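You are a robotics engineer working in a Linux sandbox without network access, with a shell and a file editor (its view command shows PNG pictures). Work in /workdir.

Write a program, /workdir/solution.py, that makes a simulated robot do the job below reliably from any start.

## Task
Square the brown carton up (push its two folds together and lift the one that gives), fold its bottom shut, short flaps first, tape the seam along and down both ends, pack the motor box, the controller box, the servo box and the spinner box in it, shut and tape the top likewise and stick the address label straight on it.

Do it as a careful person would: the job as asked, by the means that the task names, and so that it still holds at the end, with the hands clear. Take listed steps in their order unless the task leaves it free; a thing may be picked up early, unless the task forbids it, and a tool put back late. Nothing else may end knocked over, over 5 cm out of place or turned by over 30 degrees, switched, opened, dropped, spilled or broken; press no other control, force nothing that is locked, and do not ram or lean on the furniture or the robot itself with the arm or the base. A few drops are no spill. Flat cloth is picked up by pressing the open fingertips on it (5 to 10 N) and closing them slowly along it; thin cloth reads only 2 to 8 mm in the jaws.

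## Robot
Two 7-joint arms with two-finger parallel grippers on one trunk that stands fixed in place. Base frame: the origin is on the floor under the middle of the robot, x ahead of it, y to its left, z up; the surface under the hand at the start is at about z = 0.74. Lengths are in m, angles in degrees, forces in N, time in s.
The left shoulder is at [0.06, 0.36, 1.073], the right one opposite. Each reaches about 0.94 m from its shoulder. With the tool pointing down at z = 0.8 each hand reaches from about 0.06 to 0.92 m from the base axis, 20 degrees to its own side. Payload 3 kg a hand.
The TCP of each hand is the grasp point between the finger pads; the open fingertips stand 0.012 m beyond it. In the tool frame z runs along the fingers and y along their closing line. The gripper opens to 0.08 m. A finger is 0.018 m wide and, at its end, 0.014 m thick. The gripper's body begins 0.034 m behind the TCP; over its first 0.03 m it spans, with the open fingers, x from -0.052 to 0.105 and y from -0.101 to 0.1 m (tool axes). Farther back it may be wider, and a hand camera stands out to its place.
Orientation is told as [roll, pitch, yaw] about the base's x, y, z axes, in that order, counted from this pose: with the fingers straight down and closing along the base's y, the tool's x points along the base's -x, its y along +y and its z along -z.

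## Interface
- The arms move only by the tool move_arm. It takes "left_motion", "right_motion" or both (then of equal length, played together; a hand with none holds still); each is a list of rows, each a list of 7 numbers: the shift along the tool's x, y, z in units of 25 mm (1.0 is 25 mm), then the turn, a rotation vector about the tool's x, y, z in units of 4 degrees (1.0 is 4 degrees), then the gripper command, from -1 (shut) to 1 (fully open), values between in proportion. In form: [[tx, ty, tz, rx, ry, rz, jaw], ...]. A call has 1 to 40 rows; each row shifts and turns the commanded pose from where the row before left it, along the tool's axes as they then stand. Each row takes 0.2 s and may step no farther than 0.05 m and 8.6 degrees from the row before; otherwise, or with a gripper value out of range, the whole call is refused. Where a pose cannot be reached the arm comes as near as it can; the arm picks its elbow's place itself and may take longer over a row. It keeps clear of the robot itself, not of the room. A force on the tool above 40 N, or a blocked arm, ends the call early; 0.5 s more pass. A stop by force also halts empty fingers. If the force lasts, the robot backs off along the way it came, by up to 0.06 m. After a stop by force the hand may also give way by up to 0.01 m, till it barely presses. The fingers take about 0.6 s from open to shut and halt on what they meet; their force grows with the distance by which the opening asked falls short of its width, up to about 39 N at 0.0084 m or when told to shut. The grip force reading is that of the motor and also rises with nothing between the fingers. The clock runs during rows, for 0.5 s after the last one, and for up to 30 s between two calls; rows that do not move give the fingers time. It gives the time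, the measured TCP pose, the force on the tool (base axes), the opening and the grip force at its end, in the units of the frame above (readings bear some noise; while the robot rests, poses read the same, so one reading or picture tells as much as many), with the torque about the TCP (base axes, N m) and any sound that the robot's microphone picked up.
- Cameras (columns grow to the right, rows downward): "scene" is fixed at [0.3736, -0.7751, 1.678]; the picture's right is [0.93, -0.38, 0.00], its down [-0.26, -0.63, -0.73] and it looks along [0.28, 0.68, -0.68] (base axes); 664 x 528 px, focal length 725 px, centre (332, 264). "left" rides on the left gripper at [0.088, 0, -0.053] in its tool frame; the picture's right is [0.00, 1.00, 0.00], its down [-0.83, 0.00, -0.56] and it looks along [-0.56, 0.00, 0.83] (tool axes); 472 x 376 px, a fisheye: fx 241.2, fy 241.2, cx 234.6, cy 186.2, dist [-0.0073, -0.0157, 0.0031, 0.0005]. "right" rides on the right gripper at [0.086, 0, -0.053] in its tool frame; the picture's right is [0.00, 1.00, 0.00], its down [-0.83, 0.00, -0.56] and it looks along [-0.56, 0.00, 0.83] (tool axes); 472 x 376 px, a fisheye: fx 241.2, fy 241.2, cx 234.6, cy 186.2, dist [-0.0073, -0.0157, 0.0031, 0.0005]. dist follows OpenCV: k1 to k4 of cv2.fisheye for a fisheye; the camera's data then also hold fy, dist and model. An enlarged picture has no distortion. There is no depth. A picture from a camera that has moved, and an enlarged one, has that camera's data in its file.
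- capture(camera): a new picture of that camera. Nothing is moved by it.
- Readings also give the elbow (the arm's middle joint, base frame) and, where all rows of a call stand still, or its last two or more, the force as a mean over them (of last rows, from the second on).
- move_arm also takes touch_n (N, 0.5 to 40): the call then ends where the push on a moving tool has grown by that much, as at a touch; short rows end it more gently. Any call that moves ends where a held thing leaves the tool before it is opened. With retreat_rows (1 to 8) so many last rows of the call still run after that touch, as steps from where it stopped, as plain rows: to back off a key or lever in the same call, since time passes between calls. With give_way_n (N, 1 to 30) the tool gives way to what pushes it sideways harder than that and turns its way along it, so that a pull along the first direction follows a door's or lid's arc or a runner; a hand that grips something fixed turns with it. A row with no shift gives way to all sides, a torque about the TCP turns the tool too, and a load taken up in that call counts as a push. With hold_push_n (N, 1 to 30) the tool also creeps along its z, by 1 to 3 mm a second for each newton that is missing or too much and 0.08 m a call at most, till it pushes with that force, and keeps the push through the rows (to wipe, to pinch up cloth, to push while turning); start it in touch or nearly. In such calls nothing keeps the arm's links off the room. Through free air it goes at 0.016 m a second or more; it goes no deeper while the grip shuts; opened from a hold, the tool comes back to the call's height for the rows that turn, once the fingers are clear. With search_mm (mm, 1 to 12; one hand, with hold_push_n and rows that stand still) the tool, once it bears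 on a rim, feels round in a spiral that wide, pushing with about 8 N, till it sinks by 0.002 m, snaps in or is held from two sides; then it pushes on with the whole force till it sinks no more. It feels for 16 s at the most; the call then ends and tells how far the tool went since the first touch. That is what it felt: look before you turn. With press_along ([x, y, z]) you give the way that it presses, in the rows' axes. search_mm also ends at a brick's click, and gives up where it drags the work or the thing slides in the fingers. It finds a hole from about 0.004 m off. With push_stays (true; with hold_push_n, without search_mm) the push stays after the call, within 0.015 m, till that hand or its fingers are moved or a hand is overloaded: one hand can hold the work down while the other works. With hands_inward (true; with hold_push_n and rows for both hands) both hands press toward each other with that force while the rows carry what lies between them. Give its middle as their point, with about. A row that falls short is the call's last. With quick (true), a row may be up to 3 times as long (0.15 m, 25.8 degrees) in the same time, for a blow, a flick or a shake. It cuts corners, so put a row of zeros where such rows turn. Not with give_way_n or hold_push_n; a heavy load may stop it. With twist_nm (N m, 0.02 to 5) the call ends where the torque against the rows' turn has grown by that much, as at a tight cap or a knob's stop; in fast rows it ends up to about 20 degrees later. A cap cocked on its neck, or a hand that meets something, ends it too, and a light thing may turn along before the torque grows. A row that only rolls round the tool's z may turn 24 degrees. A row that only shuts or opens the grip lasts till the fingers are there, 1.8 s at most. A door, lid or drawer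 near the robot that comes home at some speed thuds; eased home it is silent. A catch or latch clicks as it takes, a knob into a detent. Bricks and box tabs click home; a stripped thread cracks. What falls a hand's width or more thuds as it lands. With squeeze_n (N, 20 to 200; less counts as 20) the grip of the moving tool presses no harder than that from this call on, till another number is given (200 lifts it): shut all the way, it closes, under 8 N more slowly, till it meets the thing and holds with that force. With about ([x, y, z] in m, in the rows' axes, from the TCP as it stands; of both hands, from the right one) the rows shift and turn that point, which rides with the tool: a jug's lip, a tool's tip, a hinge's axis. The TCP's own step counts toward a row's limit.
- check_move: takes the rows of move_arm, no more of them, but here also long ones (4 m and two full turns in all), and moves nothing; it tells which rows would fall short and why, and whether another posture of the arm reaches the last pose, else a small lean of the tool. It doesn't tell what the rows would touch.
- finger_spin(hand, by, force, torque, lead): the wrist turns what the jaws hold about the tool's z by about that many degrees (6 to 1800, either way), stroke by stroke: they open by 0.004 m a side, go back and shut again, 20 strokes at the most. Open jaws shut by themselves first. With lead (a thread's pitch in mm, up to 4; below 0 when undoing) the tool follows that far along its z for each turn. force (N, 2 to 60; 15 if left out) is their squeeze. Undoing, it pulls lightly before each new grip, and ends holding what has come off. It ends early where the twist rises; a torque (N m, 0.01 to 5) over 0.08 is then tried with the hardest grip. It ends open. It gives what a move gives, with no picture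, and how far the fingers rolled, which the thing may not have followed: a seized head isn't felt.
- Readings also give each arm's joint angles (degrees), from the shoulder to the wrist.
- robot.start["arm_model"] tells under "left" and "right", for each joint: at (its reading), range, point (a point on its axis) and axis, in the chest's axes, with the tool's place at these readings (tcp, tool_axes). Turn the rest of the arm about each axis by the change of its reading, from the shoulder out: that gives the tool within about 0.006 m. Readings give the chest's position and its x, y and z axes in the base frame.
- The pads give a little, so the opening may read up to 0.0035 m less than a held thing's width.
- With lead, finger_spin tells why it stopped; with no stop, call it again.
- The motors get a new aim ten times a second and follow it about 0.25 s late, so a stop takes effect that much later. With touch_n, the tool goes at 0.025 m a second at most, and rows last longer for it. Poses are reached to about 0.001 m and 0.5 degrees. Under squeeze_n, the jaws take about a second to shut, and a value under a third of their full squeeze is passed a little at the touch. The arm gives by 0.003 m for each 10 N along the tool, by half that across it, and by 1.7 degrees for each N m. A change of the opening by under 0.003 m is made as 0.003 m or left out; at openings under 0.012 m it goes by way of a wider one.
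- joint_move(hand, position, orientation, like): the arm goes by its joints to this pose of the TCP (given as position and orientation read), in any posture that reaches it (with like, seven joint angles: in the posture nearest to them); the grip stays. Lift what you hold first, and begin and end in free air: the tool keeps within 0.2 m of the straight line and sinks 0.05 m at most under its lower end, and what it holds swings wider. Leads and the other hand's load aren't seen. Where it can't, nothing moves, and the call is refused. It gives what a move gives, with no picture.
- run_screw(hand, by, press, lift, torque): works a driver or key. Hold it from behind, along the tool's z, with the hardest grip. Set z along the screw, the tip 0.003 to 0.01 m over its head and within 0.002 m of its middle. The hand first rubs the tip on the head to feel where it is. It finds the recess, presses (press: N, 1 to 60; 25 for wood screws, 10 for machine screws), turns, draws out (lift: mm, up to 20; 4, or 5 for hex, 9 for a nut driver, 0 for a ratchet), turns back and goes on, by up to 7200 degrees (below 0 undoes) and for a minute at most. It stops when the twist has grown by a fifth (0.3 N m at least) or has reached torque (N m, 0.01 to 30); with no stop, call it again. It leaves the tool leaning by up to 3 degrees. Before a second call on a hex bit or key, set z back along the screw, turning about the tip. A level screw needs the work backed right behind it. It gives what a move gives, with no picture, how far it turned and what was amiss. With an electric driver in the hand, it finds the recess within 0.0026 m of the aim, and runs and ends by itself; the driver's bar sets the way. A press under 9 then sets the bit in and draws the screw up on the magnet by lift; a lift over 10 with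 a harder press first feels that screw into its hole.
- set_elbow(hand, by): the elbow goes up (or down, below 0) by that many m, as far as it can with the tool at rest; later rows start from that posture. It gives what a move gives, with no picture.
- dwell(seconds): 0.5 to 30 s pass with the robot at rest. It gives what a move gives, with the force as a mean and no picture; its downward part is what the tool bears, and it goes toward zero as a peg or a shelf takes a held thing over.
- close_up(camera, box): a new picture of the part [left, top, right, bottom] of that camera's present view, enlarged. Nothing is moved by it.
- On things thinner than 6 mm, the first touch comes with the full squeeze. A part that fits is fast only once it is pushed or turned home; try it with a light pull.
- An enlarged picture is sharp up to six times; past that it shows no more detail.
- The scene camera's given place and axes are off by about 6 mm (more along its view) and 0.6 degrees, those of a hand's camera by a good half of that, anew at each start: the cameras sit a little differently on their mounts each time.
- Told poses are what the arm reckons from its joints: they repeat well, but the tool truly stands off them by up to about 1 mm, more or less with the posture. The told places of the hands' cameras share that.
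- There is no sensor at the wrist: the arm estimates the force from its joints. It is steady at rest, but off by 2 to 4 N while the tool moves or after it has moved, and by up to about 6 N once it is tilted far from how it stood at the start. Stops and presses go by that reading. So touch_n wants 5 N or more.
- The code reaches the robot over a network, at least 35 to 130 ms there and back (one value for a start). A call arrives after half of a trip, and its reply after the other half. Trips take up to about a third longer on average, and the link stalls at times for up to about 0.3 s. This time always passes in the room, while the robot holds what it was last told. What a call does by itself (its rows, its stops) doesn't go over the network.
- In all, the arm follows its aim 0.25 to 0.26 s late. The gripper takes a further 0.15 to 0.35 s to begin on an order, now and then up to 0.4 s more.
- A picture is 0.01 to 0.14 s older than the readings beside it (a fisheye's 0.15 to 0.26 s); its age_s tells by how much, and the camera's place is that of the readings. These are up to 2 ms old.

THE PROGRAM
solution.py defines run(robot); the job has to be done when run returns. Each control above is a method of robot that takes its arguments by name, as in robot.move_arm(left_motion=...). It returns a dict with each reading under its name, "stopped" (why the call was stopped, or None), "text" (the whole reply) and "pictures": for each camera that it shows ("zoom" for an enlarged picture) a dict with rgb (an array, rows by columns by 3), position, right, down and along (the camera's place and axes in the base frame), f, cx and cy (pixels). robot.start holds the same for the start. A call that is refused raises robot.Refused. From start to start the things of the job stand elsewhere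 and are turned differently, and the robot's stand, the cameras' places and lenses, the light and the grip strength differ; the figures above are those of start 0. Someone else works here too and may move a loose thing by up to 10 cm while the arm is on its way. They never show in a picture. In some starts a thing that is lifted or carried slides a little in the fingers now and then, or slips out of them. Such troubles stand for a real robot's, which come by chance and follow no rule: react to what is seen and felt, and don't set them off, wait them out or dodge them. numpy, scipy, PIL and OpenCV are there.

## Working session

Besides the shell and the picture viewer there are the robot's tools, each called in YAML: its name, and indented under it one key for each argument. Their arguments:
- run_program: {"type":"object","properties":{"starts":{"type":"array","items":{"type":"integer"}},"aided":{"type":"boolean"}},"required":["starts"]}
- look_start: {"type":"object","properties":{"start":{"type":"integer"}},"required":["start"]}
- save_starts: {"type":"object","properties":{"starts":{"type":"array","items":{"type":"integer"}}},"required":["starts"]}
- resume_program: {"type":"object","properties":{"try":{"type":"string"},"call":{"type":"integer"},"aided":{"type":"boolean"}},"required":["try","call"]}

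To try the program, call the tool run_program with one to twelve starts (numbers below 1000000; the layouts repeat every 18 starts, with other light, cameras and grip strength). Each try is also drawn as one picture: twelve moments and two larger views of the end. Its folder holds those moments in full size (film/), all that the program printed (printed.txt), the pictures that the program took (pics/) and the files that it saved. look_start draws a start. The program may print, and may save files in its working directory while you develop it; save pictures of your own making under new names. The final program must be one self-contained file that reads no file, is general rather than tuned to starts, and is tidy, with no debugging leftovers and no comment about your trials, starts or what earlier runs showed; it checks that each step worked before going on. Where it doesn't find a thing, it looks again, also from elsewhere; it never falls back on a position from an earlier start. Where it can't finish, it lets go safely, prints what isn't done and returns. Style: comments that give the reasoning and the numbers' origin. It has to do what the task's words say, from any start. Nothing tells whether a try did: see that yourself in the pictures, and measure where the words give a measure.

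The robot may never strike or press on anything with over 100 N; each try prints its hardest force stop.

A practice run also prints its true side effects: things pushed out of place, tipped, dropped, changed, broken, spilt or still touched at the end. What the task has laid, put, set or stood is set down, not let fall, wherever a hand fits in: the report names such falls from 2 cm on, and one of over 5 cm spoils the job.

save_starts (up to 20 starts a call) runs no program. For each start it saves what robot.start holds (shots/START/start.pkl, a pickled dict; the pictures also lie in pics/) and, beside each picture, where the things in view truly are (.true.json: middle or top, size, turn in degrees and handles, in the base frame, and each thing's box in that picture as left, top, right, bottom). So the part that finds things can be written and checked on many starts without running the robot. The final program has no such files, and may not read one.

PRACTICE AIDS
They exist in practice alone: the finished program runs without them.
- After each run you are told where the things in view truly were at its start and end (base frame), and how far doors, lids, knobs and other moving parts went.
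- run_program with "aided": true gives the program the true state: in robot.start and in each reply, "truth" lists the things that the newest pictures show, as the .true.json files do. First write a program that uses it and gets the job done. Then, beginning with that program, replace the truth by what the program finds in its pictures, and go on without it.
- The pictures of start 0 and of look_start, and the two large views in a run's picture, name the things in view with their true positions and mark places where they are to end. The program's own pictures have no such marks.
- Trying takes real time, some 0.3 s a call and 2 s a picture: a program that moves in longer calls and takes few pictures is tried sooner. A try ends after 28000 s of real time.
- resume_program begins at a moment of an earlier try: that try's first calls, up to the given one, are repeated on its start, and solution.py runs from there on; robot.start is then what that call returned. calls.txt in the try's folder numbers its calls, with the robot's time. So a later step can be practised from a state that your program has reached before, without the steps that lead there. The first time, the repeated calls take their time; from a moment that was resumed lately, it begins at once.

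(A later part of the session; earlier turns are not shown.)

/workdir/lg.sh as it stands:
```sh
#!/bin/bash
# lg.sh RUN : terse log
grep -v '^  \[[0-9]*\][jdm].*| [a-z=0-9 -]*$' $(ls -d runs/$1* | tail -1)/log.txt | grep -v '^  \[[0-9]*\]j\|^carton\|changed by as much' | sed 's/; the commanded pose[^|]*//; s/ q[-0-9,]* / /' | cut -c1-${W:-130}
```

```bash
cd /workdir && ./lg.sh 096_start43 | cut -c1-220 | head -120
```

```text
== 0 look round (after call 0, t=0.0, real 0)
spot flat 0.99 [   0.558   -0.01  -169.298] 
spot gun 0.93 [ 0.79  -0.389  4.456] err 6.7,-0.1,1.5
spot label 0.93 [ 0.88   0.309 17.264] err -1.1,-4.9,-1.7
spot motor box 0.84 [ 0.694  0.204 89.833] err 4.1,-0.7,-0.2
spot controller box 0.91 [ 0.499  0.192 77.88 ] err -3.5,-5.2,-1.1
spot servo box 0.78 [  0.794   0.186 276.834] err 3.9,0.6,1.8
spot spinner box 0.85 [  0.774   0.317 115.7  ] err -1.2,-4.6,-1.3
spot flat 0.97 [   0.56    -0.009 -169.358] 
spot gun 0.96 [ 0.784 -0.387  3.797] err 0.4,2.5,0.8
spot flat 0.97 [   0.551   -0.012 -170.077] 
spot label 0.96 [ 0.879  0.314 18.156] err -2.1,-0.5,-0.8
spot motor box 0.98 [  0.69    0.204 270.2  ] err -0.1,-1.1,0.2
spot controller box 0.98 [ 0.504  0.196 78.577] err 0.5,-0.5,-0.4
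spot servo box 0.99 [ 0.789  0.183 95.067] err -1.3,-2.4,0.1
spot spinner box 0.99 [  0.774   0.32  296.611] err -0.9,-1.8,-0.4
wall 0.54
mount left [-2.1022  3.0185  0.1447  0.0896 -0.0331 -0.0321]
mount right [ 3.6648  1.194  -1.6926 -0.0698  0.292  -0.02  ]
== 1 square the carton up (after call 71, t=96.3, real 75)
spot flat 0.97 [   0.555   -0.007 -169.346] 
spot flat 0.97 [   0.437   -0.156 -112.458] 
spot flat 0.98 [  0.441  -0.171 -96.008] 
spot flat 0.98 [  0.44   -0.171 -91.551] 
squeeze 14.858092540110325 28.461142354125112 0.015
== 2 stand it up (after call 144, t=208.8, real 136)
  [152]m L 447,25,824 F-0,10,2 w46 R 439,-231,824 F-2,-10,4 w45  | lw=89 C=444,-102,742,y-92,t0
  [153]m L 448,23,905 F1,9,-0 w46 R 439,-229,905 F1,-10,5 w45  | lw=90 C=367,-100,905,y-92,t90
  [154]m L 448,23,865 F1,9,1 w46 R 439,-229,866 F0,-8,3 w45  | C=367,-101,865,y-92,t90
  [155]m L 447,32,866 F0,-2,1 w46 R 438,-236,866 F2,2,3 w45  | C=365,-100,864,y-92,t90
== 3 fold the bottom's short flaps (after call 167, t=253.5, real 156)
  [174]m L 446,42,890 F-1,-4,-1 w80 R 436,-249,890 F0,6,2 w80  | lb=172 lw=89 rb=172 C=364,-101,868,y-92,t90
  [175]d  | C=364,-100,868,y-92,t90
  [176]m L 447,38,1051 F2,1,-1 w80 R 437,-246,1050 F1,1,-0 w80  | lb=100 rb=101 C=364,-100,864,y-92,t90
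== 4 turn it to the gun (after call 184, t=285.5, real 170)
spot motor box 0.99 [ 0.69   0.204 90.198] err 0.1,-1.2,0.2
  [199]m L 645,254,790 F4,-0,5 w56  |  motor(650,251,759,y-89,t0)
spot motor box 0.99 [ 0.65   0.25  90.537] err 0.8,-1.3,-0.5
spot controller box 0.97 [ 0.504  0.196 78.632] err 0.6,-0.6,-0.4
  [218]m L 492,205,776 F0,-1,5 w66  |  controller(498,215,752,y-101,t0)
spot controller box 0.97 [ 0.498  0.214 78.447] err 0.2,-1.1,-0.6
== 5 fold the bottom's long flaps (after call 239, t=364.9, real 212)
  [248]m L 608,36,927 F4,1,12 w69 R 609,-49,927 F-6,-1,13 w70  | kb=91 kt=1 fb=91 ft=-1 lw=88 C=604,-83,864,y-3,t90
== 6 tape the bottom (after call 260, t=415.4, real 237)
spot gun 0.97 [ 0.784 -0.387  3.805] err 0.4,2.6,0.8
  [273]m R 714,-416,986 F-1,-1,-2 w22  |  gun@r(-35,17,7)
  [283]m R 784,-15,1050 F2,2,6 w22  | kb=90 gun(789,-19,889,y175,t90)
[284]m R 750,-13,1087 F2,1,-3 w22  | fb=90 JUMP gun(775,-19,929,y-7,t90)
[285]m R 782,-15,1111 F4,-0,-0 w22  |  JUMP gun(791,-20,951,y180,t90)
  [286]m R 782,-16,1109 F3,0,-1 w22  |  gun(791,-20,948,y179,t90)
  [287]m R 782,-15,1106 F4,1,-1 w22  |  gun(791,-20,945,y179,t90)
  [288]m R 781,-16,1103 F5,1,1 w22  |  gun(791,-20,942,y177,t90)
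  [289]m R 782,-15,1100 F4,1,1 w22  |  gun(791,-20,939,y180,t90)
  [290]m R 782,-16,1097 F4,1,0 w22  |  gun(791,-20,936,y177,t90)
  [291]m R 782,-15,1094 F3,0,0 w22  |  gun(791,-20,933,y-179,t90)
  [292]m R 782,-16,1091 F3,0,1 w22  |  gun(791,-20,930,y179,t90)
  [294]m R 782,-15,1086 F3,-0,-0 w22  |  gun(790,-20,925,y179,t90)
  [295]m R 782,-16,1083 F3,-0,-1 w22  |  gun(790,-20,922,y178,t90)
  [296]m R 782,-15,1079 F3,-0,-2 w22  |  gun(790,-20,918,y179,t90)
Trouble: the right hand feels nothing where it should press.
[298]m R 782,-15,1210 F2,0,-0 w22  |  JUMP gun(791,-20,1049,y-179,t90)
[300]j R 791,-103,1051 F-1,2,-1 w22  |  JUMP gun(870,-132,911,y-23,t77)
[301]j R 772,-255,956 F0,-0,0 w22  |  JUMP gun(906,-282,868,y-16,t46)
[302]j R 714,-417,916 F-1,-1,1 w22  |  JUMP gun(856,-392,839,y3,t31)
[304]m R 715,-415,791 F-1,0,0 w22  |  JUMP gun(875,-392,781,y2,t5)
spot gun 0.77 [ 0.786 -0.412  2.643] err -122.5,-27.4,0.6
spot gun 0.87 [  0.792  -0.44  350.654] err -116.7,-55.6,-11.3
spot gun 0.92 [ 0.91  -0.384  1.627] err 1.2,1.1,-0.4
  [343]m R 838,-411,986 F0,-2,-2 w22  |  gun@r(-36,17,8)
  [351]m L 531,-6,943 F0,1,5 w44  | kb=76 fb=75 ft=1 C=601,-84,864,y-2,t90
[355]m R 749,-11,1087 F6,2,-2 w22  heard: rip, rip | C=600,-84,864,y-2,t90
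[359]m R 778,-11,1104 F1,2,6 w28  heard: rip, snap, rip | kb=91 fb=91 gun@r(-77,-8,17)
  [361]m R 778,-11,1104 F1,2,9 w28  |  gun@r(-78,-6,17)
slid 0.009300000000000308 [-0.4  2.5 -1. ]
[363]m R 742,-11,1121 F3,2,3 w24 STOP stopped in row 6 (right hand): the force on the tool passed its limit at 40 N (the readings 
Trouble: stopped in row 6 (right hand): the force on the tool passed its limit at 40 N (the readings are from after the stop)
[365]m R 740,-12,1250 F0,1,-2 w22  heard: snap | kb=90 fb=90 C=601,-84,864,y-2,t90 gun@r(-75,17,17)
  [370]m R 838,-411,916 F1,1,-2 w22  |  gun@r(-73,17,18)
  [373]m R 840,-410,781 F0,2,3 w50  |  gun@r(-81,15,32)
  [374]m R 842,-411,900 F-1,-0,3 w50  |  gun(926,-392,774,y6,t11)
spot gun 0.92 [ 0.964 -0.379  6.797] err 3.8,2.7,0.8
  [397]m R 896,-413,987 F0,0,-3 w22  |  gun@r(-33,17,1)
  [409]m L 530,-7,928 F2,3,7 w45  | fb=91 C=601,-85,864,y-2,t90
  [411]m R 748,-11,1088 F8,1,-3 w22  | C=599,-85,864,y-2,t90
  [412]m R 776,-10,1111 F0,2,-2 w22  | kb=91 C=600,-85,864,y-2,t90 gun@r(-35,18,-0)
slid -0.0038999999999991264 [ 0.5  2.3 -1.7]
[422]m R 731,-8,1090 F2,1,8 w22  heard: rip | fb=91
  [427]m L 607,56,928 F-3,1,20 w80  | C=600,-86,864,y-2,t90
[429]m R 559,-3,1090 F0,3,2 w22  heard: rip, rip, rip | 
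  [437]m R 316,1,939 F-6,1,0 w22  | C=600,-85,864,y-1,t90
wall -0.0017885065822476703 [ 0.8 -0.6  0.1]
[446]m R 326,2,1144 F-0,1,-2 w22  heard: snap | 
  [447]m L 609,136,1029 F0,0,-0 w80  | kt=2 C=602,-80,864,y-1,t90
  [458]m R 897,-411,766 F-0,1,3 w50  |  gun@r(-33,18,7)
  [459]m R 897,-412,885 F0,-0,1 w50  |  gun(928,-389,769,y7,t0)
untaped ['the near end']
Trouble: there is no tape on the near end.
spot gun 0.96 [ 0.962 -0.377  7.336] err -0.3,1.1,0.3
MOVED? right red
Trouble: the gun has been moved.
spot gun 0.96 [ 0.961 -0.377  7.351] err -0.6,0.9,0.4
[523]m R 893,-411,952 F0,-1,0 w0 STOP stopped in row 10 (right hand): the held thing left the tool|  JUMP gun(900,-445,769,y23,t0)
Trouble: stopped in row 10 (right hand): the held thing left the tool
spot gun 0.91 [ 0.929 -0.423 23.899] err -0.5,1.5,0.9
  [547]m R 874,-474,986 F-1,-0,-2 w22  |  gun@r(-36,17,8)
  [558]m L 530,-5,928 F3,2,6 w45  | C=601,-81,864,y-1,t90
[560]m R 748,-6,1086 F5,0,-2 w22  heard: rip, rip | kb=90 C=600,-80,864,y0,t90
[561]m R 777,-4,1111 F1,1,0 w22  heard: rip | 
  [563]m R 777,-4,1105 F0,1,0 w22  |  gun@r(-37,18,7)
  [568]m R 777,-5,1095 F2,1,9 w22  | C=601,-80,864,y0,t90
slid -0.0008999999999994568 [0.9 1.4 0.5]
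[570]m R 734,-4,1094 F2,2,12 w22  heard: rip | C=600,-80,864,y0,t90
  [575]m L 606,59,928 F-3,-0,18 w80  | C=601,-80,864,y0,t90
[578]m R 562,-1,1094 F2,3,10 w22  heard: rip, rip, rip | C=600,-80,864,y0,t90
  [579]m R 306,2,967 F0,1,-0 w22  | C=601,-80,864,y0,t90
[583]m R 310,3,967 F-5,1,-1 w22  heard: rip | 
[584]m R 311,2,936 F-5,2,-1 w22  heard: rip | 
wall -0.004214395267605352 [ 0.5  1.3 -0.1]
  [587]m R 346,1,970 F1,2,1 w22  |  gun@r(-36,17,7)
[593]m R 324,1,1146 F1,1,-2 w22  heard: snap | 
```

```bash
cd /workdir && cat src/5_strokes.py
```

```text
# ======================================================================================
# Strokes: the hands' poses, each about the middle of the thing that it works on
# ======================================================================================

LOW_FOLD = -0.185     # x of the flat carton's fold that stays on the table
HINGE = 0.04          # x of the crease about which the other fold swings up,
SHORT_WALL = 0.15     # and the length of that swing's arm,
FLAT_ANGLE = 2        # which lies at this angle to begin with
# A push on the flat carton opens it by a lever of only 3 mm, and only if both fingertips meet
# the folds between their two layers. The left one does so at this lean. The right one does so
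# one board's thickness down the edge; later attempts try a little lower and higher.
STOP_LEAN, HOOKS = 8, (0.0035, 0.0047, 0.0023)


def raised(pose, height):
    return shifted(pose, height * Z)


def backed(pose, distance):
    return shifted(pose, -distance * pose.R[:, 2])


def fingertips(place, R, jaw):
    """The pose that has the middle between the fingertips at a place."""
    return Pose(place - TIP * R[:, 2], R, jaw)


def stop_pose(lean, push):
    """Left fingertips as a stop just above the table, push m into the low fold, leaning away from it."""
    R = turn(Y, -lean) @ DOWN
    front, heel = R @ vec(-HALF_FINGER, 0, TIP), R @ vec(HALF_FINGER, 0, TIP)
    return Pose(vec(LOW_FOLD + push - front[0], 0, TABLE + 0.002 - heel[2]), R, 0.03)


def fold_pose(angle, push, hook=HOOKS[0]):
    """The open right hand astride the other fold, with the short wall raised by angle.

    The outer finger leans by 12 degrees, so that its tip bites into the fold's edge. It
    reaches hook m down the edge at first, and 11 mm later."""
    R = turn(Z, 90) @ turn(X, 12) @ DOWN
    fold = vec(HINGE + SHORT_WALL * cos(angle), 0, TABLE + 0.007 + SHORT_WALL * sin(angle))
    depth = np.interp(angle, (3, 40), (hook, 0.011))
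    tip = fold - depth * vec(min(sin(12) / cos(12), cos(angle) / sin(angle)), 0, 1)
    return Pose(tip + R @ vec(0, OPEN / 2, -TIP) - push * X, R, OPEN)


def side_pose(hand, middle, half, pitch, jaw, roll=0.0):
    """A hand that points inward along y and down by pitch, its fingers' edge half from middle."""
    up = turn(Y, roll) @ Z
    R = frame(-SIDE[hand] * cos(pitch) * Y - sin(pitch) * up, up)
    return fingertips(middle + SIDE[hand] * (half + HALF_FINGER * abs(sin(pitch))) * Y, R, jaw)


# Rolling the carton between both hands about y: the height of the grip at the start, in the
# air and at the end, half the width gripped, the opening, and roll and pitch at start and end.
Roll = namedtuple('Roll', 'heights half jaw rolls pitches')
# From lying on a long wall to standing on its top flaps, held by the short walls' middles.
STAND_UP = Roll((TABLE + OUTER_WIDE, 0.905, RIM_ON_FLAPS - WALL / 2 + 0.002), OUTER_LONG, 0.045,
                (0, 90), (22, 22))
# From there onto its taped bottom, held 20 mm toward the open top so that the hands end
# clear of the table. At the end the cameras are uppermost, and allow a pitch of 30 at most.
TURN_OVER = Roll((RIM_ON_FLAPS - WALL / 2 - 0.02, 0.92, TABLE + 0.075), OUTER_WIDE, 0.07,
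                 (-180, 0), (38, 30))


def roll_pose(hand, roll, height, share, out):
    """A hand's pose after this share of a roll, out m off the wall."""
    angle, pitch = (np.interp(share, (0, 1), ends) for ends in (roll.rolls, roll.pitches))
    return side_pose(hand, height * Z, roll.half + out, pitch * cos(angle), roll.jaw, angle)


def roll_stroke(hand, roll):
    """The parts of a roll: come down, grip, lift and roll, set down, let go, leave."""
    start, air, end = roll.heights
    squeeze = -0.005   # into each wall: about 10 N, enough to carry the carton by friction
    return [[roll_pose(hand, roll, *values) for values in part] for part in (
        [(start + 0.16, 0, 0.05), (start + 0.04, 0, 0.025), (start, 0, 0.012)],
        [(start, 0, squeeze)],
        [(air, share, squeeze) for share in np.linspace(0, 1, 31)],
        [(end, 1, squeeze)],
        [(end, 1, 0.008)],
        [(end + 0.03, 1, 0.04)])]


# Ways of the fingers over the flaps, as (inward from the crease, up from it).
# The short flaps spring back by nearly half, so they are creased right down to their walls.
SHORT_FLAP_IN = [(-0.03, 0.13), (-0.03, 0.05), (0, 0.05), (0.01, 0.047), (0.02, 0.04), (0.025, 0.03),
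                 (0.025, -0.022), (0.022, -0.03), (0.005, -0.03)]
SHORT_FLAP_OUT = [(0.025, -0.02), (0.025, 0.03), (0.01, 0.13)]
LONG_FLAP_IN = [(-0.02, 0.048), (0.005, 0.055), (0.022, 0.05), (0.033, 0.04), (0.04, 0.028),
                (0.045, 0.018), (0.05, 0.005), (0.05, 0.004)]
FROM_BESIDE = [(-0.06, 0.17), (-0.05, 0.04)]
FROM_BENEATH = [(-0.1, 0.17), (-0.095, 0.0), (-0.06, -0.002), (-0.052, 0.015), (-0.04, 0.034)]
LONG_FLAP_OUT = [(0.03, 0.035), (0, 0.06), (-0.06, 0.16)]
SPREAD = -75   # bent out to 137 degrees, the long flaps come back to this
SPREAD_IN = [(0.033, 0.13), (0.033, 0.054), (0.021, 0.054), (-0.0045, 0.049), (-0.032, 0.034),
             (-0.05, 0.018), (-0.055, 0.002), (-0.053, -0.018), (-0.046, -0.032), (-0.038, -0.041)]
SPREAD_OUT = [(-0.055, -0.02), (-0.06, 0.0), (-0.055, 0.04), (-0.07, 0.18)]


def short_flap_stroke(hand, carton, way):
    """An open hand astride a short wall; the right one takes the end at +x.

    On a sheared carton the hands work toward its sharp corners, which draws it square. Where
    spread long flaps allow it, the hands lean apart to keep the forearms out of each other's way.
    While the inner finger is still outside the flap, the jaws are narrower, which saves reach."""
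    end = -SIDE[hand]
    lean = {'left': 18, 'right': -12}[hand] if carton.long[0] < -20 else 0
    R = turn(X, -lean) @ turn(Z, 90) @ DOWN
    aside = np.clip(0.0015 * carton.shear, -0.018, 0.018)
    jaws = [min(OPEN, OPEN + 2 * inward) for inward, _ in way]
    return at(carton.place, [fingertips(vec(end * (HALF_LONG - inward + jaw / 2), end * aside,
                                            carton.rim - SHORT_DROP + up), R, jaw)
                             for (inward, up), jaw in zip(way, jaws)])


def long_flap_stroke(hand, carton, way):
    """Once they are down, the bottom flaps are slid along each other, which draws the carton square.

    Left sheared, the top's short flaps would catch on the long walls."""
    shear = np.clip(carton.shear, -4, 4) if carton.rim == RIM_ON_FLAPS else 0
    along = -SIDE[hand] * 1.4 * HALF_WIDE * sin(shear) * X   # some of that is lost in give
    return at(carton.place, [side_pose(hand, (carton.rim + up) * Z + along * (up < 0.005 < inward),
                                       HALF_WIDE - inward, 30, 0.07) for inward, up in way])


def spread_stroke(hand, carton, way):
    """The fingers' lower edge draws a long flap outward."""
    R = side_pose(hand, 0 * Z, 0, 45, OPEN).R
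    return at(carton.place, [Pose(vec(0, SIDE[hand] * (HALF_WIDE - BOARD / 2 - inward), carton.rim + up)
                                  - R @ vec(-HALF_FINGER, 0, TIP), R, OPEN) for inward, up in way])


def hold_both_flaps(carton, height):
    """The left hand with a finger on each long flap, leaning away from the far end.

    The fingers close in as the flaps go down, where a lighter push keeps them shut."""
    return at(carton.place, [fingertips(vec(-0.07, 0, top_of(carton) + 0.004 + height),
                                        turn(Y, -25) @ DOWN, OPEN if height > 0.02 else 0.045)])[0]


def hold_left_flap(carton, height):
    """The left hand on its own side's flap, clear of the gun's way along the seam."""
    return at(carton.place, [side_pose('left', (top_of(carton) + 0.007 + height) * Z,
                                       0.05 + max(height - 0.02, 0), 37, OPEN)])[0]


# The gun's roller as (x, up from the top), and the handle's angle: 90 is upright, 0 points to -x.
# The tape sticks where the roller presses it with 4 N or more.
# Sideways the upright gun is soft in the jaws: 14 mm into the far wall make 5 to 6 N.
FAR_WALL = OUTER_LONG + ROLLER - 0.014
GUN_READY = [(0.15, 0.1, 88), (FAR_WALL + 0.034, 0.03, 88), (FAR_WALL + 0.034, -0.046, 88)]
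GUN_FAR_END = [(FAR_WALL, -0.046, 88), (FAR_WALL, -0.008, 88)]
# The roller has to be wholly above the top before it moves in, or it catches the flaps' ends.
# It rises 15 mm more than that, in case the gun has slid in the fingers.
GUN_FAR_EDGE = [(OUTER_LONG, 0.003, 88), (OUTER_LONG + 0.001, 0.013, 88), (OUTER_LONG + 0.001, 0.03, 88),
                (OUTER_LONG - 0.007, 0.03, 100), (OUTER_LONG - 0.007, 0.027, 100)]
GUN_TOP = [(x, ROLLER - 0.006, 100) for x in (OUTER_LONG - 0.007, OUTER_LONG - 0.05, 0.005 - OUTER_LONG)]
# At over 20 degrees the gun's frame would catch on the near wall.
NEAR_WALL = -OUTER_LONG - ROLLER
GUN_NEAR_EDGE = [(0.005 - OUTER_LONG, 0.019, 100), (NEAR_WALL, 0.018, 12), (NEAR_WALL - 0.013, 0.006, 12),
                 (NEAR_WALL - 0.013, -0.013, 12), (NEAR_WALL - 0.01, -0.013, 12)]
# The blade cuts only tape that spans freely, so the gun goes on down off the wall and then tilts.
GUN_CUT = [(NEAR_WALL - 0.005, up, angle) for up, angle in
           ((-0.043, 25), (-0.075, 35), (-0.075, 42), (-0.075, 46), (-0.075, 50), (-0.075, 53),
            (-0.075, 56))]
GUN_AWAY = [(NEAR_WALL - 0.075, 0.07, 52)]
# Spheres that cover the held gun (tool frame): handle, roll and nose.
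GUN_SPHERES = vec(*[[*(vec(x, y, 0.769) - GUN_GRIP.p) @ GUN_GRIP.R, radius] for x, y, radius in (
    (-0.17, -0.025, 0.02), (-0.135, -0.025, 0.02), (0.022, 0.022, 0.036), (-0.022, 0.022, 0.036),
    (0.022, -0.022, 0.036), (-0.022, -0.022, 0.036), (0.065, -0.033, 0.035), (0.098, -0.052, 0.03))])


def gun_stroke(carton, way, slid=0.0):
    """The right hand's poses for a way of the roller; the gun turns about the roller.

    slid is how far the gun has slid out of the fingers along its handle."""
    points = [way[0]]
    for a, b in zip(way, way[1:]):
        points += [*np.linspace(a, b, int(abs(b[2] - a[2]) / 4) + 2)[1:]]
    poses = []
    for x, up, angle in points:
        gun = frame(-Y, vec(cos(angle), 0, -sin(angle)))
        poses.append(Pose(vec(x, 0, top_of(carton) + up) + gun @ (GUN_GRIP.p - slid * X - GUN_ROLLER),
                          gun @ GUN_GRIP.R, 0.0))
    return at(carton.place, poses)


def lay_down_stroke():
    """Pinch the top of a standing gun's roll, and tip it over its lower edge well past balance."""
    edge = vec(0.119, 0.029, TABLE)
    return [Pose(edge + turn(X, -angle) @ vec(0, -0.029, 0.1), turn(X, -angle) @ DOWN, OPEN)
            for angle in range(0, 51, 10)]


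def flip_strokes(way_round):
    """Lift a flipped gun by its handle's end till it hangs; lay it down on its other side.

    Held lightly, it swings in the jaws to within some 12 degrees of plumb. The hand's lean puts
    that rest on the right side, and the handle then comes down in an arc about the nose."""
    grip = Pose(vec(-0.043, 0, 0.767), turn(Z, way_round) @ DOWN, 0.0)
    length, half, nose = 0.29, 0.027, GUN_ROLLER[0] + ROLLER
    arc = [Pose(vec(nose - length * sin(angle) + half * cos(angle), GUN_GRIP.p[1],
                    TABLE + 0.002 + length * cos(angle) + half * sin(angle)),
                turn(Y, -30) @ turn(Z, 180) @ grip.R, 0.0) for angle in (5, 14, 22, *range(30, 91, 10))]
    return [grip, raised(grip, 0.21), raised(grip, 0.29)], [raised(arc[0], 0.025), *arc[1:]]


# The gripper's body is 0.2 m long in a carton of 0.22 m, and the short flaps need 75 mm at each
# end, so the boxes go in two stacks across the middle. For each: its y there, the box that it
# goes on, whether the jaws span its length, how far from its middle toward the hand's camera
# (that is, -y) it is held, and how far below its top.
# The servo box passes the controller box with 7 mm to spare if both touch their walls, so they
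# are aimed 1 mm into them. It is held high, since the hand's back comes down on that stack.
Slot = namedtuple('Slot', 'y below lengthwise offset depth')
SLOTS = {'motor box': Slot(0.031, None, False, 0.029, 0.006),
         'controller box': Slot(0.029, 'motor box', False, 0.028, 0.006),
         'servo box': Slot(-0.0525, None, True, -0.014, 0.0),
         'spinner box': Slot(-0.051, 'servo box', False, -0.005, 0.006)}
CARTON_FLOOR = TABLE + BOARD


def box_pose(slot, foot, height, jaw):
    """The hand on a box that stands at the origin, with the jaws along x.

    It leans by 15 degrees, which keeps its camera above the carton's rim."""
    return Pose(vec(0, -slot.offset, foot + height - slot.depth),
                frame(vec(0, -sin(15), -cos(15)), -Y), jaw)


def label_pose(x, y, z, pitch, side, jaw):
    """Fingertips at a place, one above the other, pointing along +x and down by pitch."""
    return fingertips(vec(x, y, z), frame(vec(cos(pitch), 0, -sin(pitch)), side * Y), jaw)


def peel_stroke(side):
    """Come round the label's free edge; pinch it, bent up in line with the jaws; peel it up.

    The jaws' plane passes 4 mm above the feeder's hard lip, so the pinch lifts the label off it."""
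    x, z = -0.029, LABEL_Z + 0.0135
    return ([label_pose(x + dx, 0, z + dz, 35, side, 0.03)
             for dx, dz in ((-0.05, 0.13), (-0.04, -0.005), (-0.02, -0.009), (0, -0.008))],
            [label_pose(x + dx, 0, z + dz, 35, side, 0)
             for dx, dz in ((0, 0), (-0.005, 0.01), (-0.02, 0.035), (-0.06, 0.1))])


LABEL_ASIDE = 0.04   # the leaflet shows the label on one long flap, lengthwise and centred


def stick_stroke(carton, side, slid=(0, 0, 0)):
    """Swing the label down about its far end; free the fingers from it and leave.

    The hand makes up for how the label has slid in it."""
    def about_end(angle, radius=0.072):
        return label_pose(LABEL_LENGTH / 2 - radius * cos(angle), LABEL_ASIDE,
                          top_of(carton) + radius * sin(angle), 50, side, 0)
    # It first waits above the seam, where the other hand's camera sees card all round it.
    down = [*[shifted(about_end(57), vec(0, y, z))
              for y, z in ((-LABEL_ASIDE, 0.09), (-LABEL_ASIDE, 0.02), (0, 0.02), (0, 0.005))],
            *map(about_end, (57, 48, 40, 30, 20, 12, 9))]
    # The upper finger lifts off while the lower one, on the glue, stays and then slides back.
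    opened = shifted(down[-1], 0.007 * vec(sin(50), 0, cos(50)), 0.014)
    free = [opened, shifted(opened, vec(-0.02, 0, 0.002)), shifted(opened, vec(-0.05, 0, 0.04))]

    def made_up(pose):
        axes = label_axes(pose, side)
        back = axes.R @ turn(Z, -slid[2]) @ axes.R.T
        # Slid inward by more than 3 mm, it must not bring the fingers down on the carton.
        shift = axes.R @ vec(max(slid[0], -0.003), slid[1], 0)
        return Pose(axes.p + back @ (pose.p - axes.p - shift), back @ pose.R, pose.jaw)
    return [at(carton.place, map(made_up, part)) for part in (down, free)]
```

```bash
cd /workdir && grep -n "    def \|^def \|^class " src/6_job.py src/2_arms.py src/4_eyes.py | cut -c1-130
```

```text
src/6_job.py:23:def footprint(half_x, half_y, heights):
src/6_job.py:32:def spheres_at(place, spheres):
src/6_job.py:36:def circling(way):
src/6_job.py:55:def both(stroke, *arguments):
src/6_job.py:59:def opened_on(site):
src/6_job.py:64:def middle_of_opened(shear):
src/6_job.py:69:def roll_strokes(roll, carton):
src/6_job.py:76:def joined(parts):
src/6_job.py:80:class Job:
src/6_job.py:83:    def __init__(self, robot):
src/6_job.py:99:    def survey(self):
src/6_job.py:118:    def boxes_in_way(self, spheres):
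src/6_job.py:122:    def choose_site(self, sites, needs, workable):
src/6_job.py:126:        def gap(site):
src/6_job.py:129:        def worth(site):
src/6_job.py:139:    def plan_slide(self, spheres, start, goals, name):
src/6_job.py:162:    def reach_for_slide(self, name, outline, start, goals, grips):
src/6_job.py:183:    def drag(self, hand, stroke, force, step):
src/6_job.py:193:    def picks(self, name, place, ignore=()):
src/6_job.py:206:    def best_pick(self, name, place, ignore=()):
src/6_job.py:213:    def move_aside(self, name):
src/6_job.py:220:        def worth(spot):
src/6_job.py:245:    def topple(self, name):
src/6_job.py:272:    def bring_flat(self):
src/6_job.py:297:    def square_up(self):
src/6_job.py:304:    def lies_open(self):
src/6_job.py:311:    def raise_fold(self, place, start):
src/6_job.py:315:        def hands(angle, push):
src/6_job.py:320:        def squeeze():
src/6_job.py:358:        def swung(angle):
src/6_job.py:374:    def look_at_carton(self):
src/6_job.py:380:    def roll_over(self, roll, result):
src/6_job.py:405:    def stand_up(self):
src/6_job.py:416:    def turn_over(self):
src/6_job.py:418:        def tape_is_up():
src/6_job.py:429:    def bring_to_taping_site(self):
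src/6_job.py:452:    def lead(self, goals):
src/6_job.py:472:    def lead_to_site(self, distance, angle):
src/6_job.py:483:    def work_flaps(self, stroke, way_in, way_out, hold, **result):
src/6_job.py:494:    def fold_short_flaps(self):
src/6_job.py:499:    def fold_long_flaps(self):
src/6_job.py:508:    def spread_long_flaps(self):
src/6_job.py:515:    def grip(self, hand, name, stroke, faces, colour, width, squeeze, tolerance):
src/6_job.py:532:    def lift(self, hand, pose):
src/6_job.py:536:    def check_hold(self, hand):
src/6_job.py:546:    def released(self, hand):
src/6_job.py:550:    def lower(self, hand, pose):
src/6_job.py:557:    def put_back(self, hand):
src/6_job.py:572:    def lay_gun_down(self, place):
src/6_job.py:584:    def flip_gun(self, place):
src/6_job.py:607:    def take_gun(self):
src/6_job.py:624:    def tape(self):
src/6_job.py:631:    def tidy_gun(self):
src/6_job.py:639:    def lay_strip(self):
src/6_job.py:657:        def lead(way, slid=0.0, **options):
src/6_job.py:660:        def beyond(way, slid=0.0):
src/6_job.py:702:    def take_box(self, name):
src/6_job.py:731:    def bring_back(self, name, body):
src/6_job.py:736:        def handiest(middle, yaw, leans):
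src/6_job.py:757:    def pack(self, name):
src/6_job.py:795:    def straighten(self):
src/6_job.py:802:    def peel_label(self):
src/6_job.py:824:    def stick_label(self):
src/6_job.py:854:    def label_is_on(self):
src/6_job.py:858:    def press_label(self):
src/6_job.py:877:    def hands_clear(self):
src/6_job.py:881:    def steps(self):
src/6_job.py:904:    def back_off(self):
src/6_job.py:921:    def attempt(self, step):
src/6_job.py:934:    def let_go(self):
src/6_job.py:940:def run(robot):
src/2_arms.py:34:def hand_spheres(jaw):
src/2_arms.py:41:def carried(spheres, pose):
src/2_arms.py:46:def chain(hand, q):
src/2_arms.py:64:def jacobian(hand, origins, axes):
src/2_arms.py:71:def pursue(hand, q, pose, rounds):
src/2_arms.py:87:class Arms:
src/2_arms.py:90:    def __init__(self, robot):
src/2_arms.py:104:    def pose(self, hand):
src/2_arms.py:108:    def width(self, hand):
src/2_arms.py:111:    def force(self, hand):
src/2_arms.py:114:    def joints(self, hand):
src/2_arms.py:117:    def call(self, control, **arguments):
src/2_arms.py:123:    def wait(self, seconds):
src/2_arms.py:126:    def settle(self, hand):
src/2_arms.py:132:    def move(self, ways, step=0.04, swing=8, **options):
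src/2_arms.py:166:    def go(self, hand, *poses, **options):
src/2_arms.py:169:    def nudge(self, hand, by, **options):
src/2_arms.py:172:    def jaws(self, hand, opening, **options):
src/2_arms.py:175:    def press(self, hand, way, force, reach):
src/2_arms.py:185:    def rub(self, hand, by, step, way, force, free):
src/2_arms.py:194:    def tool_spheres(self, hand, jaw=None):
src/2_arms.py:198:    def body(self, hand, q):
src/2_arms.py:207:    def blocks(self, ignore=()):
src/2_arms.py:210:    def own_gap(self, centres, radii):
src/2_arms.py:215:    def flight_gap(self, hand, q):
src/2_arms.py:223:    def swept(self, hand, poses):
src/2_arms.py:227:    def gap(self, spheres, ignore=()):
src/2_arms.py:233:    def postures(self, hand, stroke, ignore=()):
src/2_arms.py:269:    def apart(self, hand, paths, other_paths):
src/2_arms.py:271:        def spheres(arm, q):
src/2_arms.py:278:    def choose(self, hand, stroke, ignore=(), alone=False):
src/2_arms.py:288:    def begin(self, hand, stroke, ignore=()):
src/2_arms.py:296:    def arrive(self, strokes):
src/2_arms.py:300:    def choose_both(self, strokes, ignore=()):
src/2_arms.py:312:    def begin_both(self, strokes, ignore=()):
src/2_arms.py:324:    def park(self, hand):
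src/2_arms.py:330:    def route(self, hand, start, goal):
src/2_arms.py:334:        def free(a, b):
src/2_arms.py:366:    def fly(self, hand, goal):
src/2_arms.py:379:    def take_posture(self, hand, q):
src/4_eyes.py:72:def moved_block(block, place):
src/4_eyes.py:83:def carton_faces(carton):
src/4_eyes.py:106:def sagged(carton, shear):
src/4_eyes.py:112:def carton_blocks(carton):
src/4_eyes.py:127:def fit_carton(carton, pictures):
src/4_eyes.py:129:    def carton_at(x):
src/4_eyes.py:132:    def shape(x):
src/4_eyes.py:142:def top_of(carton):
src/4_eyes.py:146:def top_face(carton):
src/4_eyes.py:152:def shows_inside(picture, carton, colour):
src/4_eyes.py:160:def on_flap(picture, carton, name):
src/4_eyes.py:170:def shows_tape(picture, carton, x, down):
src/4_eyes.py:174:    def colour(y):
src/4_eyes.py:185:def label_axes(pose, side):
src/4_eyes.py:190:def fit_label(picture, carton, shape, guess, spread):
src/4_eyes.py:201:class Eyes:
src/4_eyes.py:204:    def __init__(self, arms):
src/4_eyes.py:225:    def picture(self, hand, data):
src/4_eyes.py:228:    def glance(self, hand):
src/4_eyes.py:232:    def zoom(self, hand, target, radius):
src/4_eyes.py:244:    def aim(self, hand, target, offsets, ups=(-X, Y, -Y, X)):
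src/4_eyes.py:262:    def look(self, hand, target, radius, distance, aside=0.0):
src/4_eyes.py:269:    def sweep(self, shift=0.0):
src/4_eyes.py:281:    def calibrate(self, hand, place):
src/4_eyes.py:298:            def seen_from_mount(x, picture=picture):
src/4_eyes.py:311:    def find_wall(self, picture):
src/4_eyes.py:324:    def find_leaflet(self, pictures):
src/4_eyes.py:329:        def brownness(spots, yaw):
src/4_eyes.py:347:    def enter_leaflet(self, place):
src/4_eyes.py:359:    def enter(self, name, place):
src/4_eyes.py:373:    def forget(self, name):
src/4_eyes.py:377:    def spot_flat(self, pictures, near):
src/4_eyes.py:386:        def slot_depth(yaw):
src/4_eyes.py:397:    def spot_label(self, pictures, near):
src/4_eyes.py:420:    def spot_gun(self, pictures, near):
src/4_eyes.py:431:    def spot_box(self, name, pictures, near):
src/4_eyes.py:445:    def spot(self, name, pictures, near=None):
src/4_eyes.py:452:    def locate(self, name, hand):
src/4_eyes.py:475:    def unmoved(self, hand, faces, colour, tolerance):
src/4_eyes.py:484:        def shape(x):
src/4_eyes.py:496:    def enter_carton(self, *states):
src/4_eyes.py:502:    def measure(self, *states):
src/4_eyes.py:521:    def locate_carton(self, *states):
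src/4_eyes.py:539:    def seam_shows(self, carton):
src/4_eyes.py:544:    def untaped(self, carton):
src/4_eyes.py:563:    def label_in_hand(self, carton, side):
src/4_eyes.py:569:        def shape(x):
src/4_eyes.py:579:    def label_on(self, carton, expected):
src/4_eyes.py:581:        def shape(x):
```

```bash
cd /workdir && sed -n 483,701p src/6_job.py && sed -n 795,950p src/6_job.py
```

```text
    def work_flaps(self, stroke, way_in, way_out, hold, **result):
        """Both hands at once, so that their pushes cancel and the light carton stays put."""
        arms = self.arms
        arms.begin_both(both(stroke, self.carton, way_in + way_out), ['carton'])
        self.meant = self.carton._replace(**result)
        arms.move(both(stroke, self.carton, way_in[1:2]), step=0.025)
        arms.move(both(stroke, self.carton, way_in[2:]), step=0.008)
        arms.wait(hold)
        arms.move(both(stroke, self.carton, way_out), step=0.015)
        return self.look_at_carton()

    def fold_short_flaps(self):
        carton = self.work_flaps(short_flap_stroke, SHORT_FLAP_IN, SHORT_FLAP_OUT, 3, shear=0, short=(98, 98))
        if min(carton.short) < 80:
            raise Trouble('the short flaps do not stay down')

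    def fold_long_flaps(self):
        approach = FROM_BENEATH if min(self.carton.long) < -15 else FROM_BESIDE
        # They spring back to 54 degrees, or to 36 if they have been spread before.
        lean = 54 if self.carton.rim == RIM_ON_FLAPS else 36
        carton = self.work_flaps(long_flap_stroke, approach + LONG_FLAP_IN, LONG_FLAP_OUT, 15,
                                 long=(lean, lean))
        if min(carton.long) < 28:
            raise Trouble('the long flaps do not stay leaning in')

    def spread_long_flaps(self):
        carton = self.work_flaps(spread_stroke, SPREAD_IN, SPREAD_OUT, 1, long=(SPREAD, SPREAD))
        if max(carton.long) > -55:
            raise Trouble('the long flaps do not stay spread')

    # ---- taking and putting back ----

    def grip(self, hand, name, stroke, faces, colour, width, squeeze, tolerance):
        """Grip a thing by a stroke (over it, on it, lifted), after a last glance at it."""
        arms = self.arms
        arms.begin(hand, stroke, [name])
        arms.go(hand, raised(stroke[1], 0.04))
        if not self.eyes.unmoved(hand, faces, colour, tolerance):
            raise Trouble(f'the {name} has been moved')
        arms.go(hand, stroke[1], step=0.008)
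        arms.jaws(hand, 0, squeeze_n=squeeze)
        # The pads give by up to 3.5 mm, and the spinner box is 4 mm narrower on its side.
        if not -0.009 < arms.width(hand) - width < 0.005:
            arms.jaws(hand, stroke[1].jaw)
            raise Trouble(f'the {name} is not between the fingers')
        self.held[hand] = Held(name, width, self.eyes.places[name], stroke[1])
        self.homes.setdefault(name, self.eyes.places[name])
        self.eyes.forget(name)

    def lift(self, hand, pose):
        self.arms.go(hand, pose._replace(jaw=0), step=0.02)
        self.check_hold(hand)

    def check_hold(self, hand):
        held = self.held[hand]
        if self.arms.width(hand) < held.width / 2:
            self.released(hand)
            # Till it is found again, it is taken to lie under the hand.
            pose = self.arms.aim[hand]
            below = held.place + vec(*(pose.p - held.grip.p)[:2], 0)
            self.eyes.enter(held.name, below)
            raise Trouble(f'the {held.name} has slipped out of the fingers')

    def released(self, hand):
        del self.held[hand]
        self.arms.load[hand] = np.empty((0, 4))

    def lower(self, hand, pose):
        """Lower what a hand holds to a pose or till it bears on something. Returns the height left."""
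        # At 10 mm a second, the 0.25 s that a stop takes add no more than about 10 N.
        self.arms.go(hand, raised(pose, -0.002)._replace(jaw=0), step=0.002, touch_n=6)
        self.check_hold(hand)
        return self.arms.aim[hand].p[2] - pose.p[2]

    def put_back(self, hand):
        arms, held = self.arms, self.held[hand]
        over, near = (raised(held.grip, height)._replace(jaw=0) for height in (0.15, 0.025))
        arms.begin(hand, [over, near, held.grip])
        arms.go(hand, near, step=0.025)
        self.lower(hand, held.grip)
        arms.jaws(hand, held.grip.jaw)
        self.released(hand)
        self.eyes.enter(held.name, held.place)
        if held.name == 'gun':
            del self.homes['gun']
        arms.nudge(hand, 0.12 * Z)

    # ---- tape ----

    def lay_gun_down(self, place):
        arms = self.arms
        tipping = at(place, lay_down_stroke())
        arms.begin('right', [raised(tipping[0], 0.08), *tipping, backed(tipping[-1], 0.08)], ['gun'])
        arms.go('right', tipping[0], step=0.015)
        arms.jaws('right', 0, squeeze_n=20)
        arms.go('right', *[pose._replace(jaw=0) for pose in tipping[1:]], swing=5)
        arms.jaws('right', OPEN)
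        arms.go('right', backed(tipping[-1], 0.08), step=0.01)
        self.eyes.gun = 'lying'
        self.eyes.enter('gun', vec(*placed(vec(0.121, 0.085, 0), place)[:2], place[2]))

    def flip_gun(self, place):
        arms, options = self.arms, []
        # Its own place is known to be free; 8 cm nearer, the arm also reaches above the nose.
        goal = self.homes.get('gun', place) - 0.08 * X
        for way_round, way_on in product((0, 180), repeat=2):
            up, down = map(at, (place, goal), flip_strokes(way_round))
            # The hand may take either way round to its new heading.
            halfway = Pose((up[-1].p + down[0].p) / 2,
                           turn(Z, wrap(goal[2] - place[2] + 180) / 2 + way_on) @ up[0].R, 0.0)
            stroke = [raised(up[0], 0.1)._replace(jaw=0.05), *up, halfway, *down]
            options.append((arms.choose('right', stroke, ['gun'])[0], stroke))
        stroke = highest(options)[1]
        arms.begin('right', stroke, ['gun'])
        arms.go('right', stroke[1]._replace(jaw=0.05), step=0.01)
        arms.jaws('right', 0, squeeze_n=20)
        arms.go('right', stroke[2], step=0.012)
        arms.go('right', stroke[3], step=0.005)
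        arms.go('right', *stroke[4:], step=0.008, swing=4)
        arms.jaws('right', 0.05)
        arms.go('right', backed(arms.aim['right'], 0.1), step=0.02)
        self.eyes.gun = 'lying'
        self.eyes.enter('gun', goal)

    def take_gun(self):
        arms, eyes = self.arms, self.eyes
        place = eyes.locate('gun', 'right')
        if eyes.gun != 'lying':
            {'standing': self.lay_gun_down, 'flipped': self.flip_gun}[eyes.gun](place)
            place = eyes.locate('gun', 'right')
            if eyes.gun != 'lying':
                raise Trouble('the gun does not lie right way up')
        stroke = at(place, [raised(GUN_GRIP, 0.1), GUN_GRIP, raised(GUN_GRIP, 0.22)])
        # The glance sees the handle end on, which tells its place along itself to 5 mm only.
        self.grip('right', 'gun', stroke, placed(GUN_RED[:6], place), 'red',
                  width=2 * GUN_PARTS['handle'].half[1], squeeze=200, tolerance=0.009)
        home = self.homes['gun']
        self.held['right'] = self.held['right']._replace(place=home, grip=at(home, [GUN_GRIP])[0])
        arms.load['right'] = GUN_SPHERES
        self.lift('right', stroke[2])

    def tape(self):
        if not self.tried or min(self.carton.long) < 80 or self.eyes.untaped(self.carton):
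            self.lay_strip()
            if bare := self.eyes.untaped(self.look_at_carton()):
                raise Trouble('there is no tape on ' + ' and '.join(bare))
        self.carton = self.carton._replace(long=(90, 90))

    def tidy_gun(self):
        """If the gun slipped on its way back and lies well off its place, put it there."""
        if 'gun' in self.homes:
            off = self.eyes.locate('gun', 'right') - self.homes['gun']
            if self.eyes.gun != 'lying' or np.linalg.norm(off[:2]) > 0.03 or abs(wrap(off[2])) > 15:
                self.take_gun()
                self.put_back('right')

    def lay_strip(self):
        """One strip: up the far wall, along the seam toward the robot, down the near wall."""
        arms, eyes = self.arms, self.eyes
        self.take_gun()
        carton = self.carton
        ahead = turn(Z, carton.place[2]) @ X
        first = gun_stroke(carton, GUN_READY + GUN_FAR_END + GUN_FAR_EDGE + GUN_TOP[:2])
        second = gun_stroke(carton, GUN_TOP[1:] + GUN_NEAR_EDGE + GUN_CUT + GUN_AWAY)
        holding = ([hold_both_flaps(carton, 0.12)] + [hold_both_flaps(carton, 0)] * (len(first) - 1)
                   + [hold_left_flap(carton, 0)] * len(second))
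        arms.begin_both({'left': holding, 'right': first + second}, ['carton'])
        arms.go('left', hold_both_flaps(carton, 0.06))
        arms.go('left', hold_both_flaps(carton, 0.021), hold_both_flaps(carton, 0.01), step=0.006)
        arms.wait(0.5)
        arms.go('left', hold_both_flaps(carton, -0.005), step=0.005)
        self.meant = carton._replace(long=(90, 90))
        eyes.enter_carton(self.meant)

        def lead(way, slid=0.0, **options):
            arms.go('right', *gun_stroke(carton, way, slid), **options)

        def beyond(way, slid=0.0):
            """How far the hand stands from where the end of a way would put it."""
            return arms.aim['right'].p - gun_stroke(carton, way, slid)[-1].p
        lead(GUN_READY, step=0.02)
        lead(GUN_FAR_END, step=0.006)
        lead(GUN_FAR_EDGE, step=0.005)
        # The readings drift by a few N on the way, so the top gets three times the push needed.
        free = arms.force('right')
        arms.press('right', -Z, 12, 0.03)
        slid = beyond(GUN_TOP[:1])[2]
        print('slid', slid, free)  # DEV
        lead(GUN_TOP[1:2], slid, step=0.008)
        # The tape now holds the flaps, and the left hand gets out of the gun's way.
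        arms.go('left', hold_both_flaps(carton, 0.04), hold_left_flap(carton, 0.05),
                hold_left_flap(carton, 0.015))
        arms.go('left', hold_left_flap(carton, 0), step=0.005)
        arms.press('left', -Z, 22, 0.02)
        arms.rub('right', (GUN_TOP[2][0] - GUN_TOP[1][0]) * ahead, 0.012, -Z, 12, free)
        lead(GUN_NEAR_EDGE, slid, step=0.02)
        # Much over 6 N would shove the carton, or turn the level gun in a weak grip.
        free = arms.force('right')
        with suppress(Trouble):
            arms.press('right', ahead, 5, 0.016)
        arms.rub('right', -0.03 * Z, 0.004, ahead, 7, free)
        # The cut is made from where the roller has found the wall; 1 mm of that is the gun's give.
        wall = beyond([(NEAR_WALL, -0.043, 12)], slid) @ ahead - 0.001
        print('wall', wall, free)  # DEV
        arms.nudge('right', -0.008 * ahead)
        arms.settle('right')
        for x, up, angle in GUN_CUT:
            lead([(x + wall, up, angle)], slid, step=0.01, swing=3)
            # Should the gun meet the carton before its blade meets the tape, that tears as it leaves.
            if 'snap' in arms.reading['text'] or (free - arms.force('right')) @ ahead > 5:
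                break
        lead([(x + wall - 0.015, up, angle)], slid, step=0.005)
        lead(GUN_AWAY, slid, step=0.012)
        arms.go('left', hold_left_flap(carton, 0.1), step=0.02)
        arms.park('left')
        self.put_back('right')

    # ---- packing ----

    def straighten(self):
        """Packing shifts the carton by a centimetre or so; any more is undone for the gun's sake."""
        self.look_at_carton()
        self.lead_to_site(0.025, 5)

    # ---- the label ----

    def peel_label(self):
        arms, eyes = self.arms, self.eyes
        arms.park('right')
        place = eyes.locate('label', 'left')
        options = []
        for side in (1, -1):
            approach, peel = (at(place, part) for part in peel_stroke(side))
            gap = arms.gap(arms.swept('left', approach), ('label', 'feeder'))
            merit = min(arms.choose('left', approach + peel, ['label'])[0], gap / ROOM,
                        arms.choose('left', sum(stick_stroke(self.carton, side), []), ['carton'])[0])
            options.append((merit, side, approach, peel))
        _, side, approach, peel = highest(options)
        arms.begin('left', approach + peel, ['label'])
        arms.go('left', *approach[1:3], step=0.02)
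        arms.go('left', approach[3], step=0.005)
        # From here on the label counts as in the hand: its glue keeps it there whatever happens.
        self.label_side = side
        arms.go('left', peel[0]._replace(jaw=0.012), step=0.003)
        arms.jaws('left', 0, squeeze_n=20)
        arms.go('left', peel[1], step=0.003)
        arms.go('left', *peel[2:], step=0.006)

    def stick_label(self):
        arms, eyes = self.arms, self.eyes
        if not self.label_side:
            self.peel_label()
        elif self.label_is_on():
            return
        # If it has come away from the carton again, it clings to the lower finger.
        arms.jaws('left', 0)
        down, free = stick_stroke(self.carton, self.label_side)
        arms.load['left'] = vec([0, 0, 0.035, 0.035], [0, 0, 0.065, 0.035])
        eyes.forget('label')
        arms.begin('left', down + free, ['carton'])
        arms.go('left', down[1], step=0.02)
        slid = eyes.label_in_hand(self.carton, self.label_side)
        if slid is not None:
            down, free = stick_stroke(self.carton, self.label_side, slid)
        elif self.tried:
            self.label_side, arms.load['left'] = None, np.empty((0, 4))
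            raise Trouble('the label is not in the fingers')
        arms.go('left', *down[2:4], step=0.01)
        arms.go('left', *down[4:], step=0.005)
        arms.load['left'] = np.empty((0, 4))
        arms.go('left', free[0])
        arms.wait(1)
        arms.go('left', free[1], step=0.004)
        arms.go('left', free[2], step=0.01)
        arms.park('right')
        if not self.label_is_on():
            raise Trouble('the label is not on the carton')

    def label_is_on(self):
        self.label = self.eyes.label_on(self.carton, vec(0, LABEL_ASIDE, 0))
        return self.label is not None

    def press_label(self):
        """Press each third of the label home, and see that it lies straight."""
        arms, carton = self.arms, self.carton
        if self.tried and not self.label_is_on():
            raise Trouble('the label is not on the carton')
        spots = at(carton.place, at(self.label, [fingertips(vec(x, 0, top_of(carton)), DOWN, 0.02)
                                                 for x in (0.03, 0, -0.03)]))
        arms.begin('left', [raised(spots[0], 0.06)] + spots, ['carton'])
        for spot in spots:
            arms.go('left', raised(spot, 0.015))
            arms.go('left', raised(spot, 0.003), step=0.006)
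            arms.press('left', -Z, 9, 0.015)
            arms.nudge('left', 0.02 * Z, step=0.01)
        arms.nudge('left', 0.06 * Z)
        if not self.label_is_on():
            raise Trouble('the label has come off')
        if abs(self.label[2]) > 5:
            print(f'The label lies askew by {abs(self.label[2]):.0f} degrees.')

    def hands_clear(self):
        for hand in SIDE:
            self.arms.park(hand)

    def steps(self):
        """The job in its order, as (what it is called, how it is done)."""
        return [('look round', self.survey),
                ('square the carton up', self.square_up),
                ('stand it up', self.stand_up),
                ("fold the bottom's short flaps", self.fold_short_flaps),
                ('turn it to the gun', self.bring_to_taping_site),
                ("fold the bottom's long flaps", self.fold_long_flaps),
                ('tape the bottom', self.tape),
                ('turn it over', self.turn_over),
                ('spread the top flaps', self.spread_long_flaps),
                *[(f'pack the {name}', lambda name=name: self.pack(name)) for name in SLOTS],
                ('set the packed carton straight', self.straighten),
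                ("fold the top's short flaps", self.fold_short_flaps),
                ("fold the top's long flaps", self.fold_long_flaps),
                ('tape the top', self.tape),
                ('put the gun in its place', self.tidy_gun),
                ('stick the label on', self.stick_label),
                ('press the label down', self.press_label),
                ('take the hands clear', self.hands_clear)]

    # ---- when a step goes wrong ----

    def back_off(self):
        """Lift both hands out of whatever they were at, and put back a box or the gun."""
        arms = self.arms
        arms.wait(1)   # fingers that have lost their load are still closing
        # The right hand first: tape may have to tear, while the left still holds the carton.
        for hand in ('right', 'left'):
            with suppress(Trouble):
                if hand in self.held:
                    self.check_hold(hand)
            # 0.98 m is a hand's length above the carton's open flaps; 0.1 m of free tape tears.
            rise = max(0.98 - arms.aim[hand].p[2], 0.13 if hand == 'right' and hand in self.held else 0)
            if rise > 0:
                with suppress(Trouble):
                    arms.nudge(hand, rise * Z, step=0.012)
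        for hand in list(self.held):
            self.put_back(hand)

    def attempt(self, step):
        """Do a step. After any trouble, back off, see how the carton stands and begin it anew."""
        for self.tried in range(ATTEMPTS):
            try:
                if self.tried:
                    self.back_off()
                    if self.carton:
                        self.look_at_carton()
                return step()
            except Trouble as trouble:
                print(f'Trouble: {trouble}.')
        raise Trouble(f'{ATTEMPTS} attempts have failed')

    def let_go(self):
        for action in (self.back_off, self.hands_clear):
            with suppress(Trouble):
                action()


def run(robot):
    job = Job(robot)
    steps = job.steps()
    for index, (what, step) in enumerate(steps):
        try:
            job.attempt(step)
        except Trouble as trouble:
            print(f'Cannot {what}: {trouble}. Not done:', '; '.join(name for name, _ in steps[index:]))
            job.let_go()
            return
    print('The carton is packed, taped and labelled.')
```

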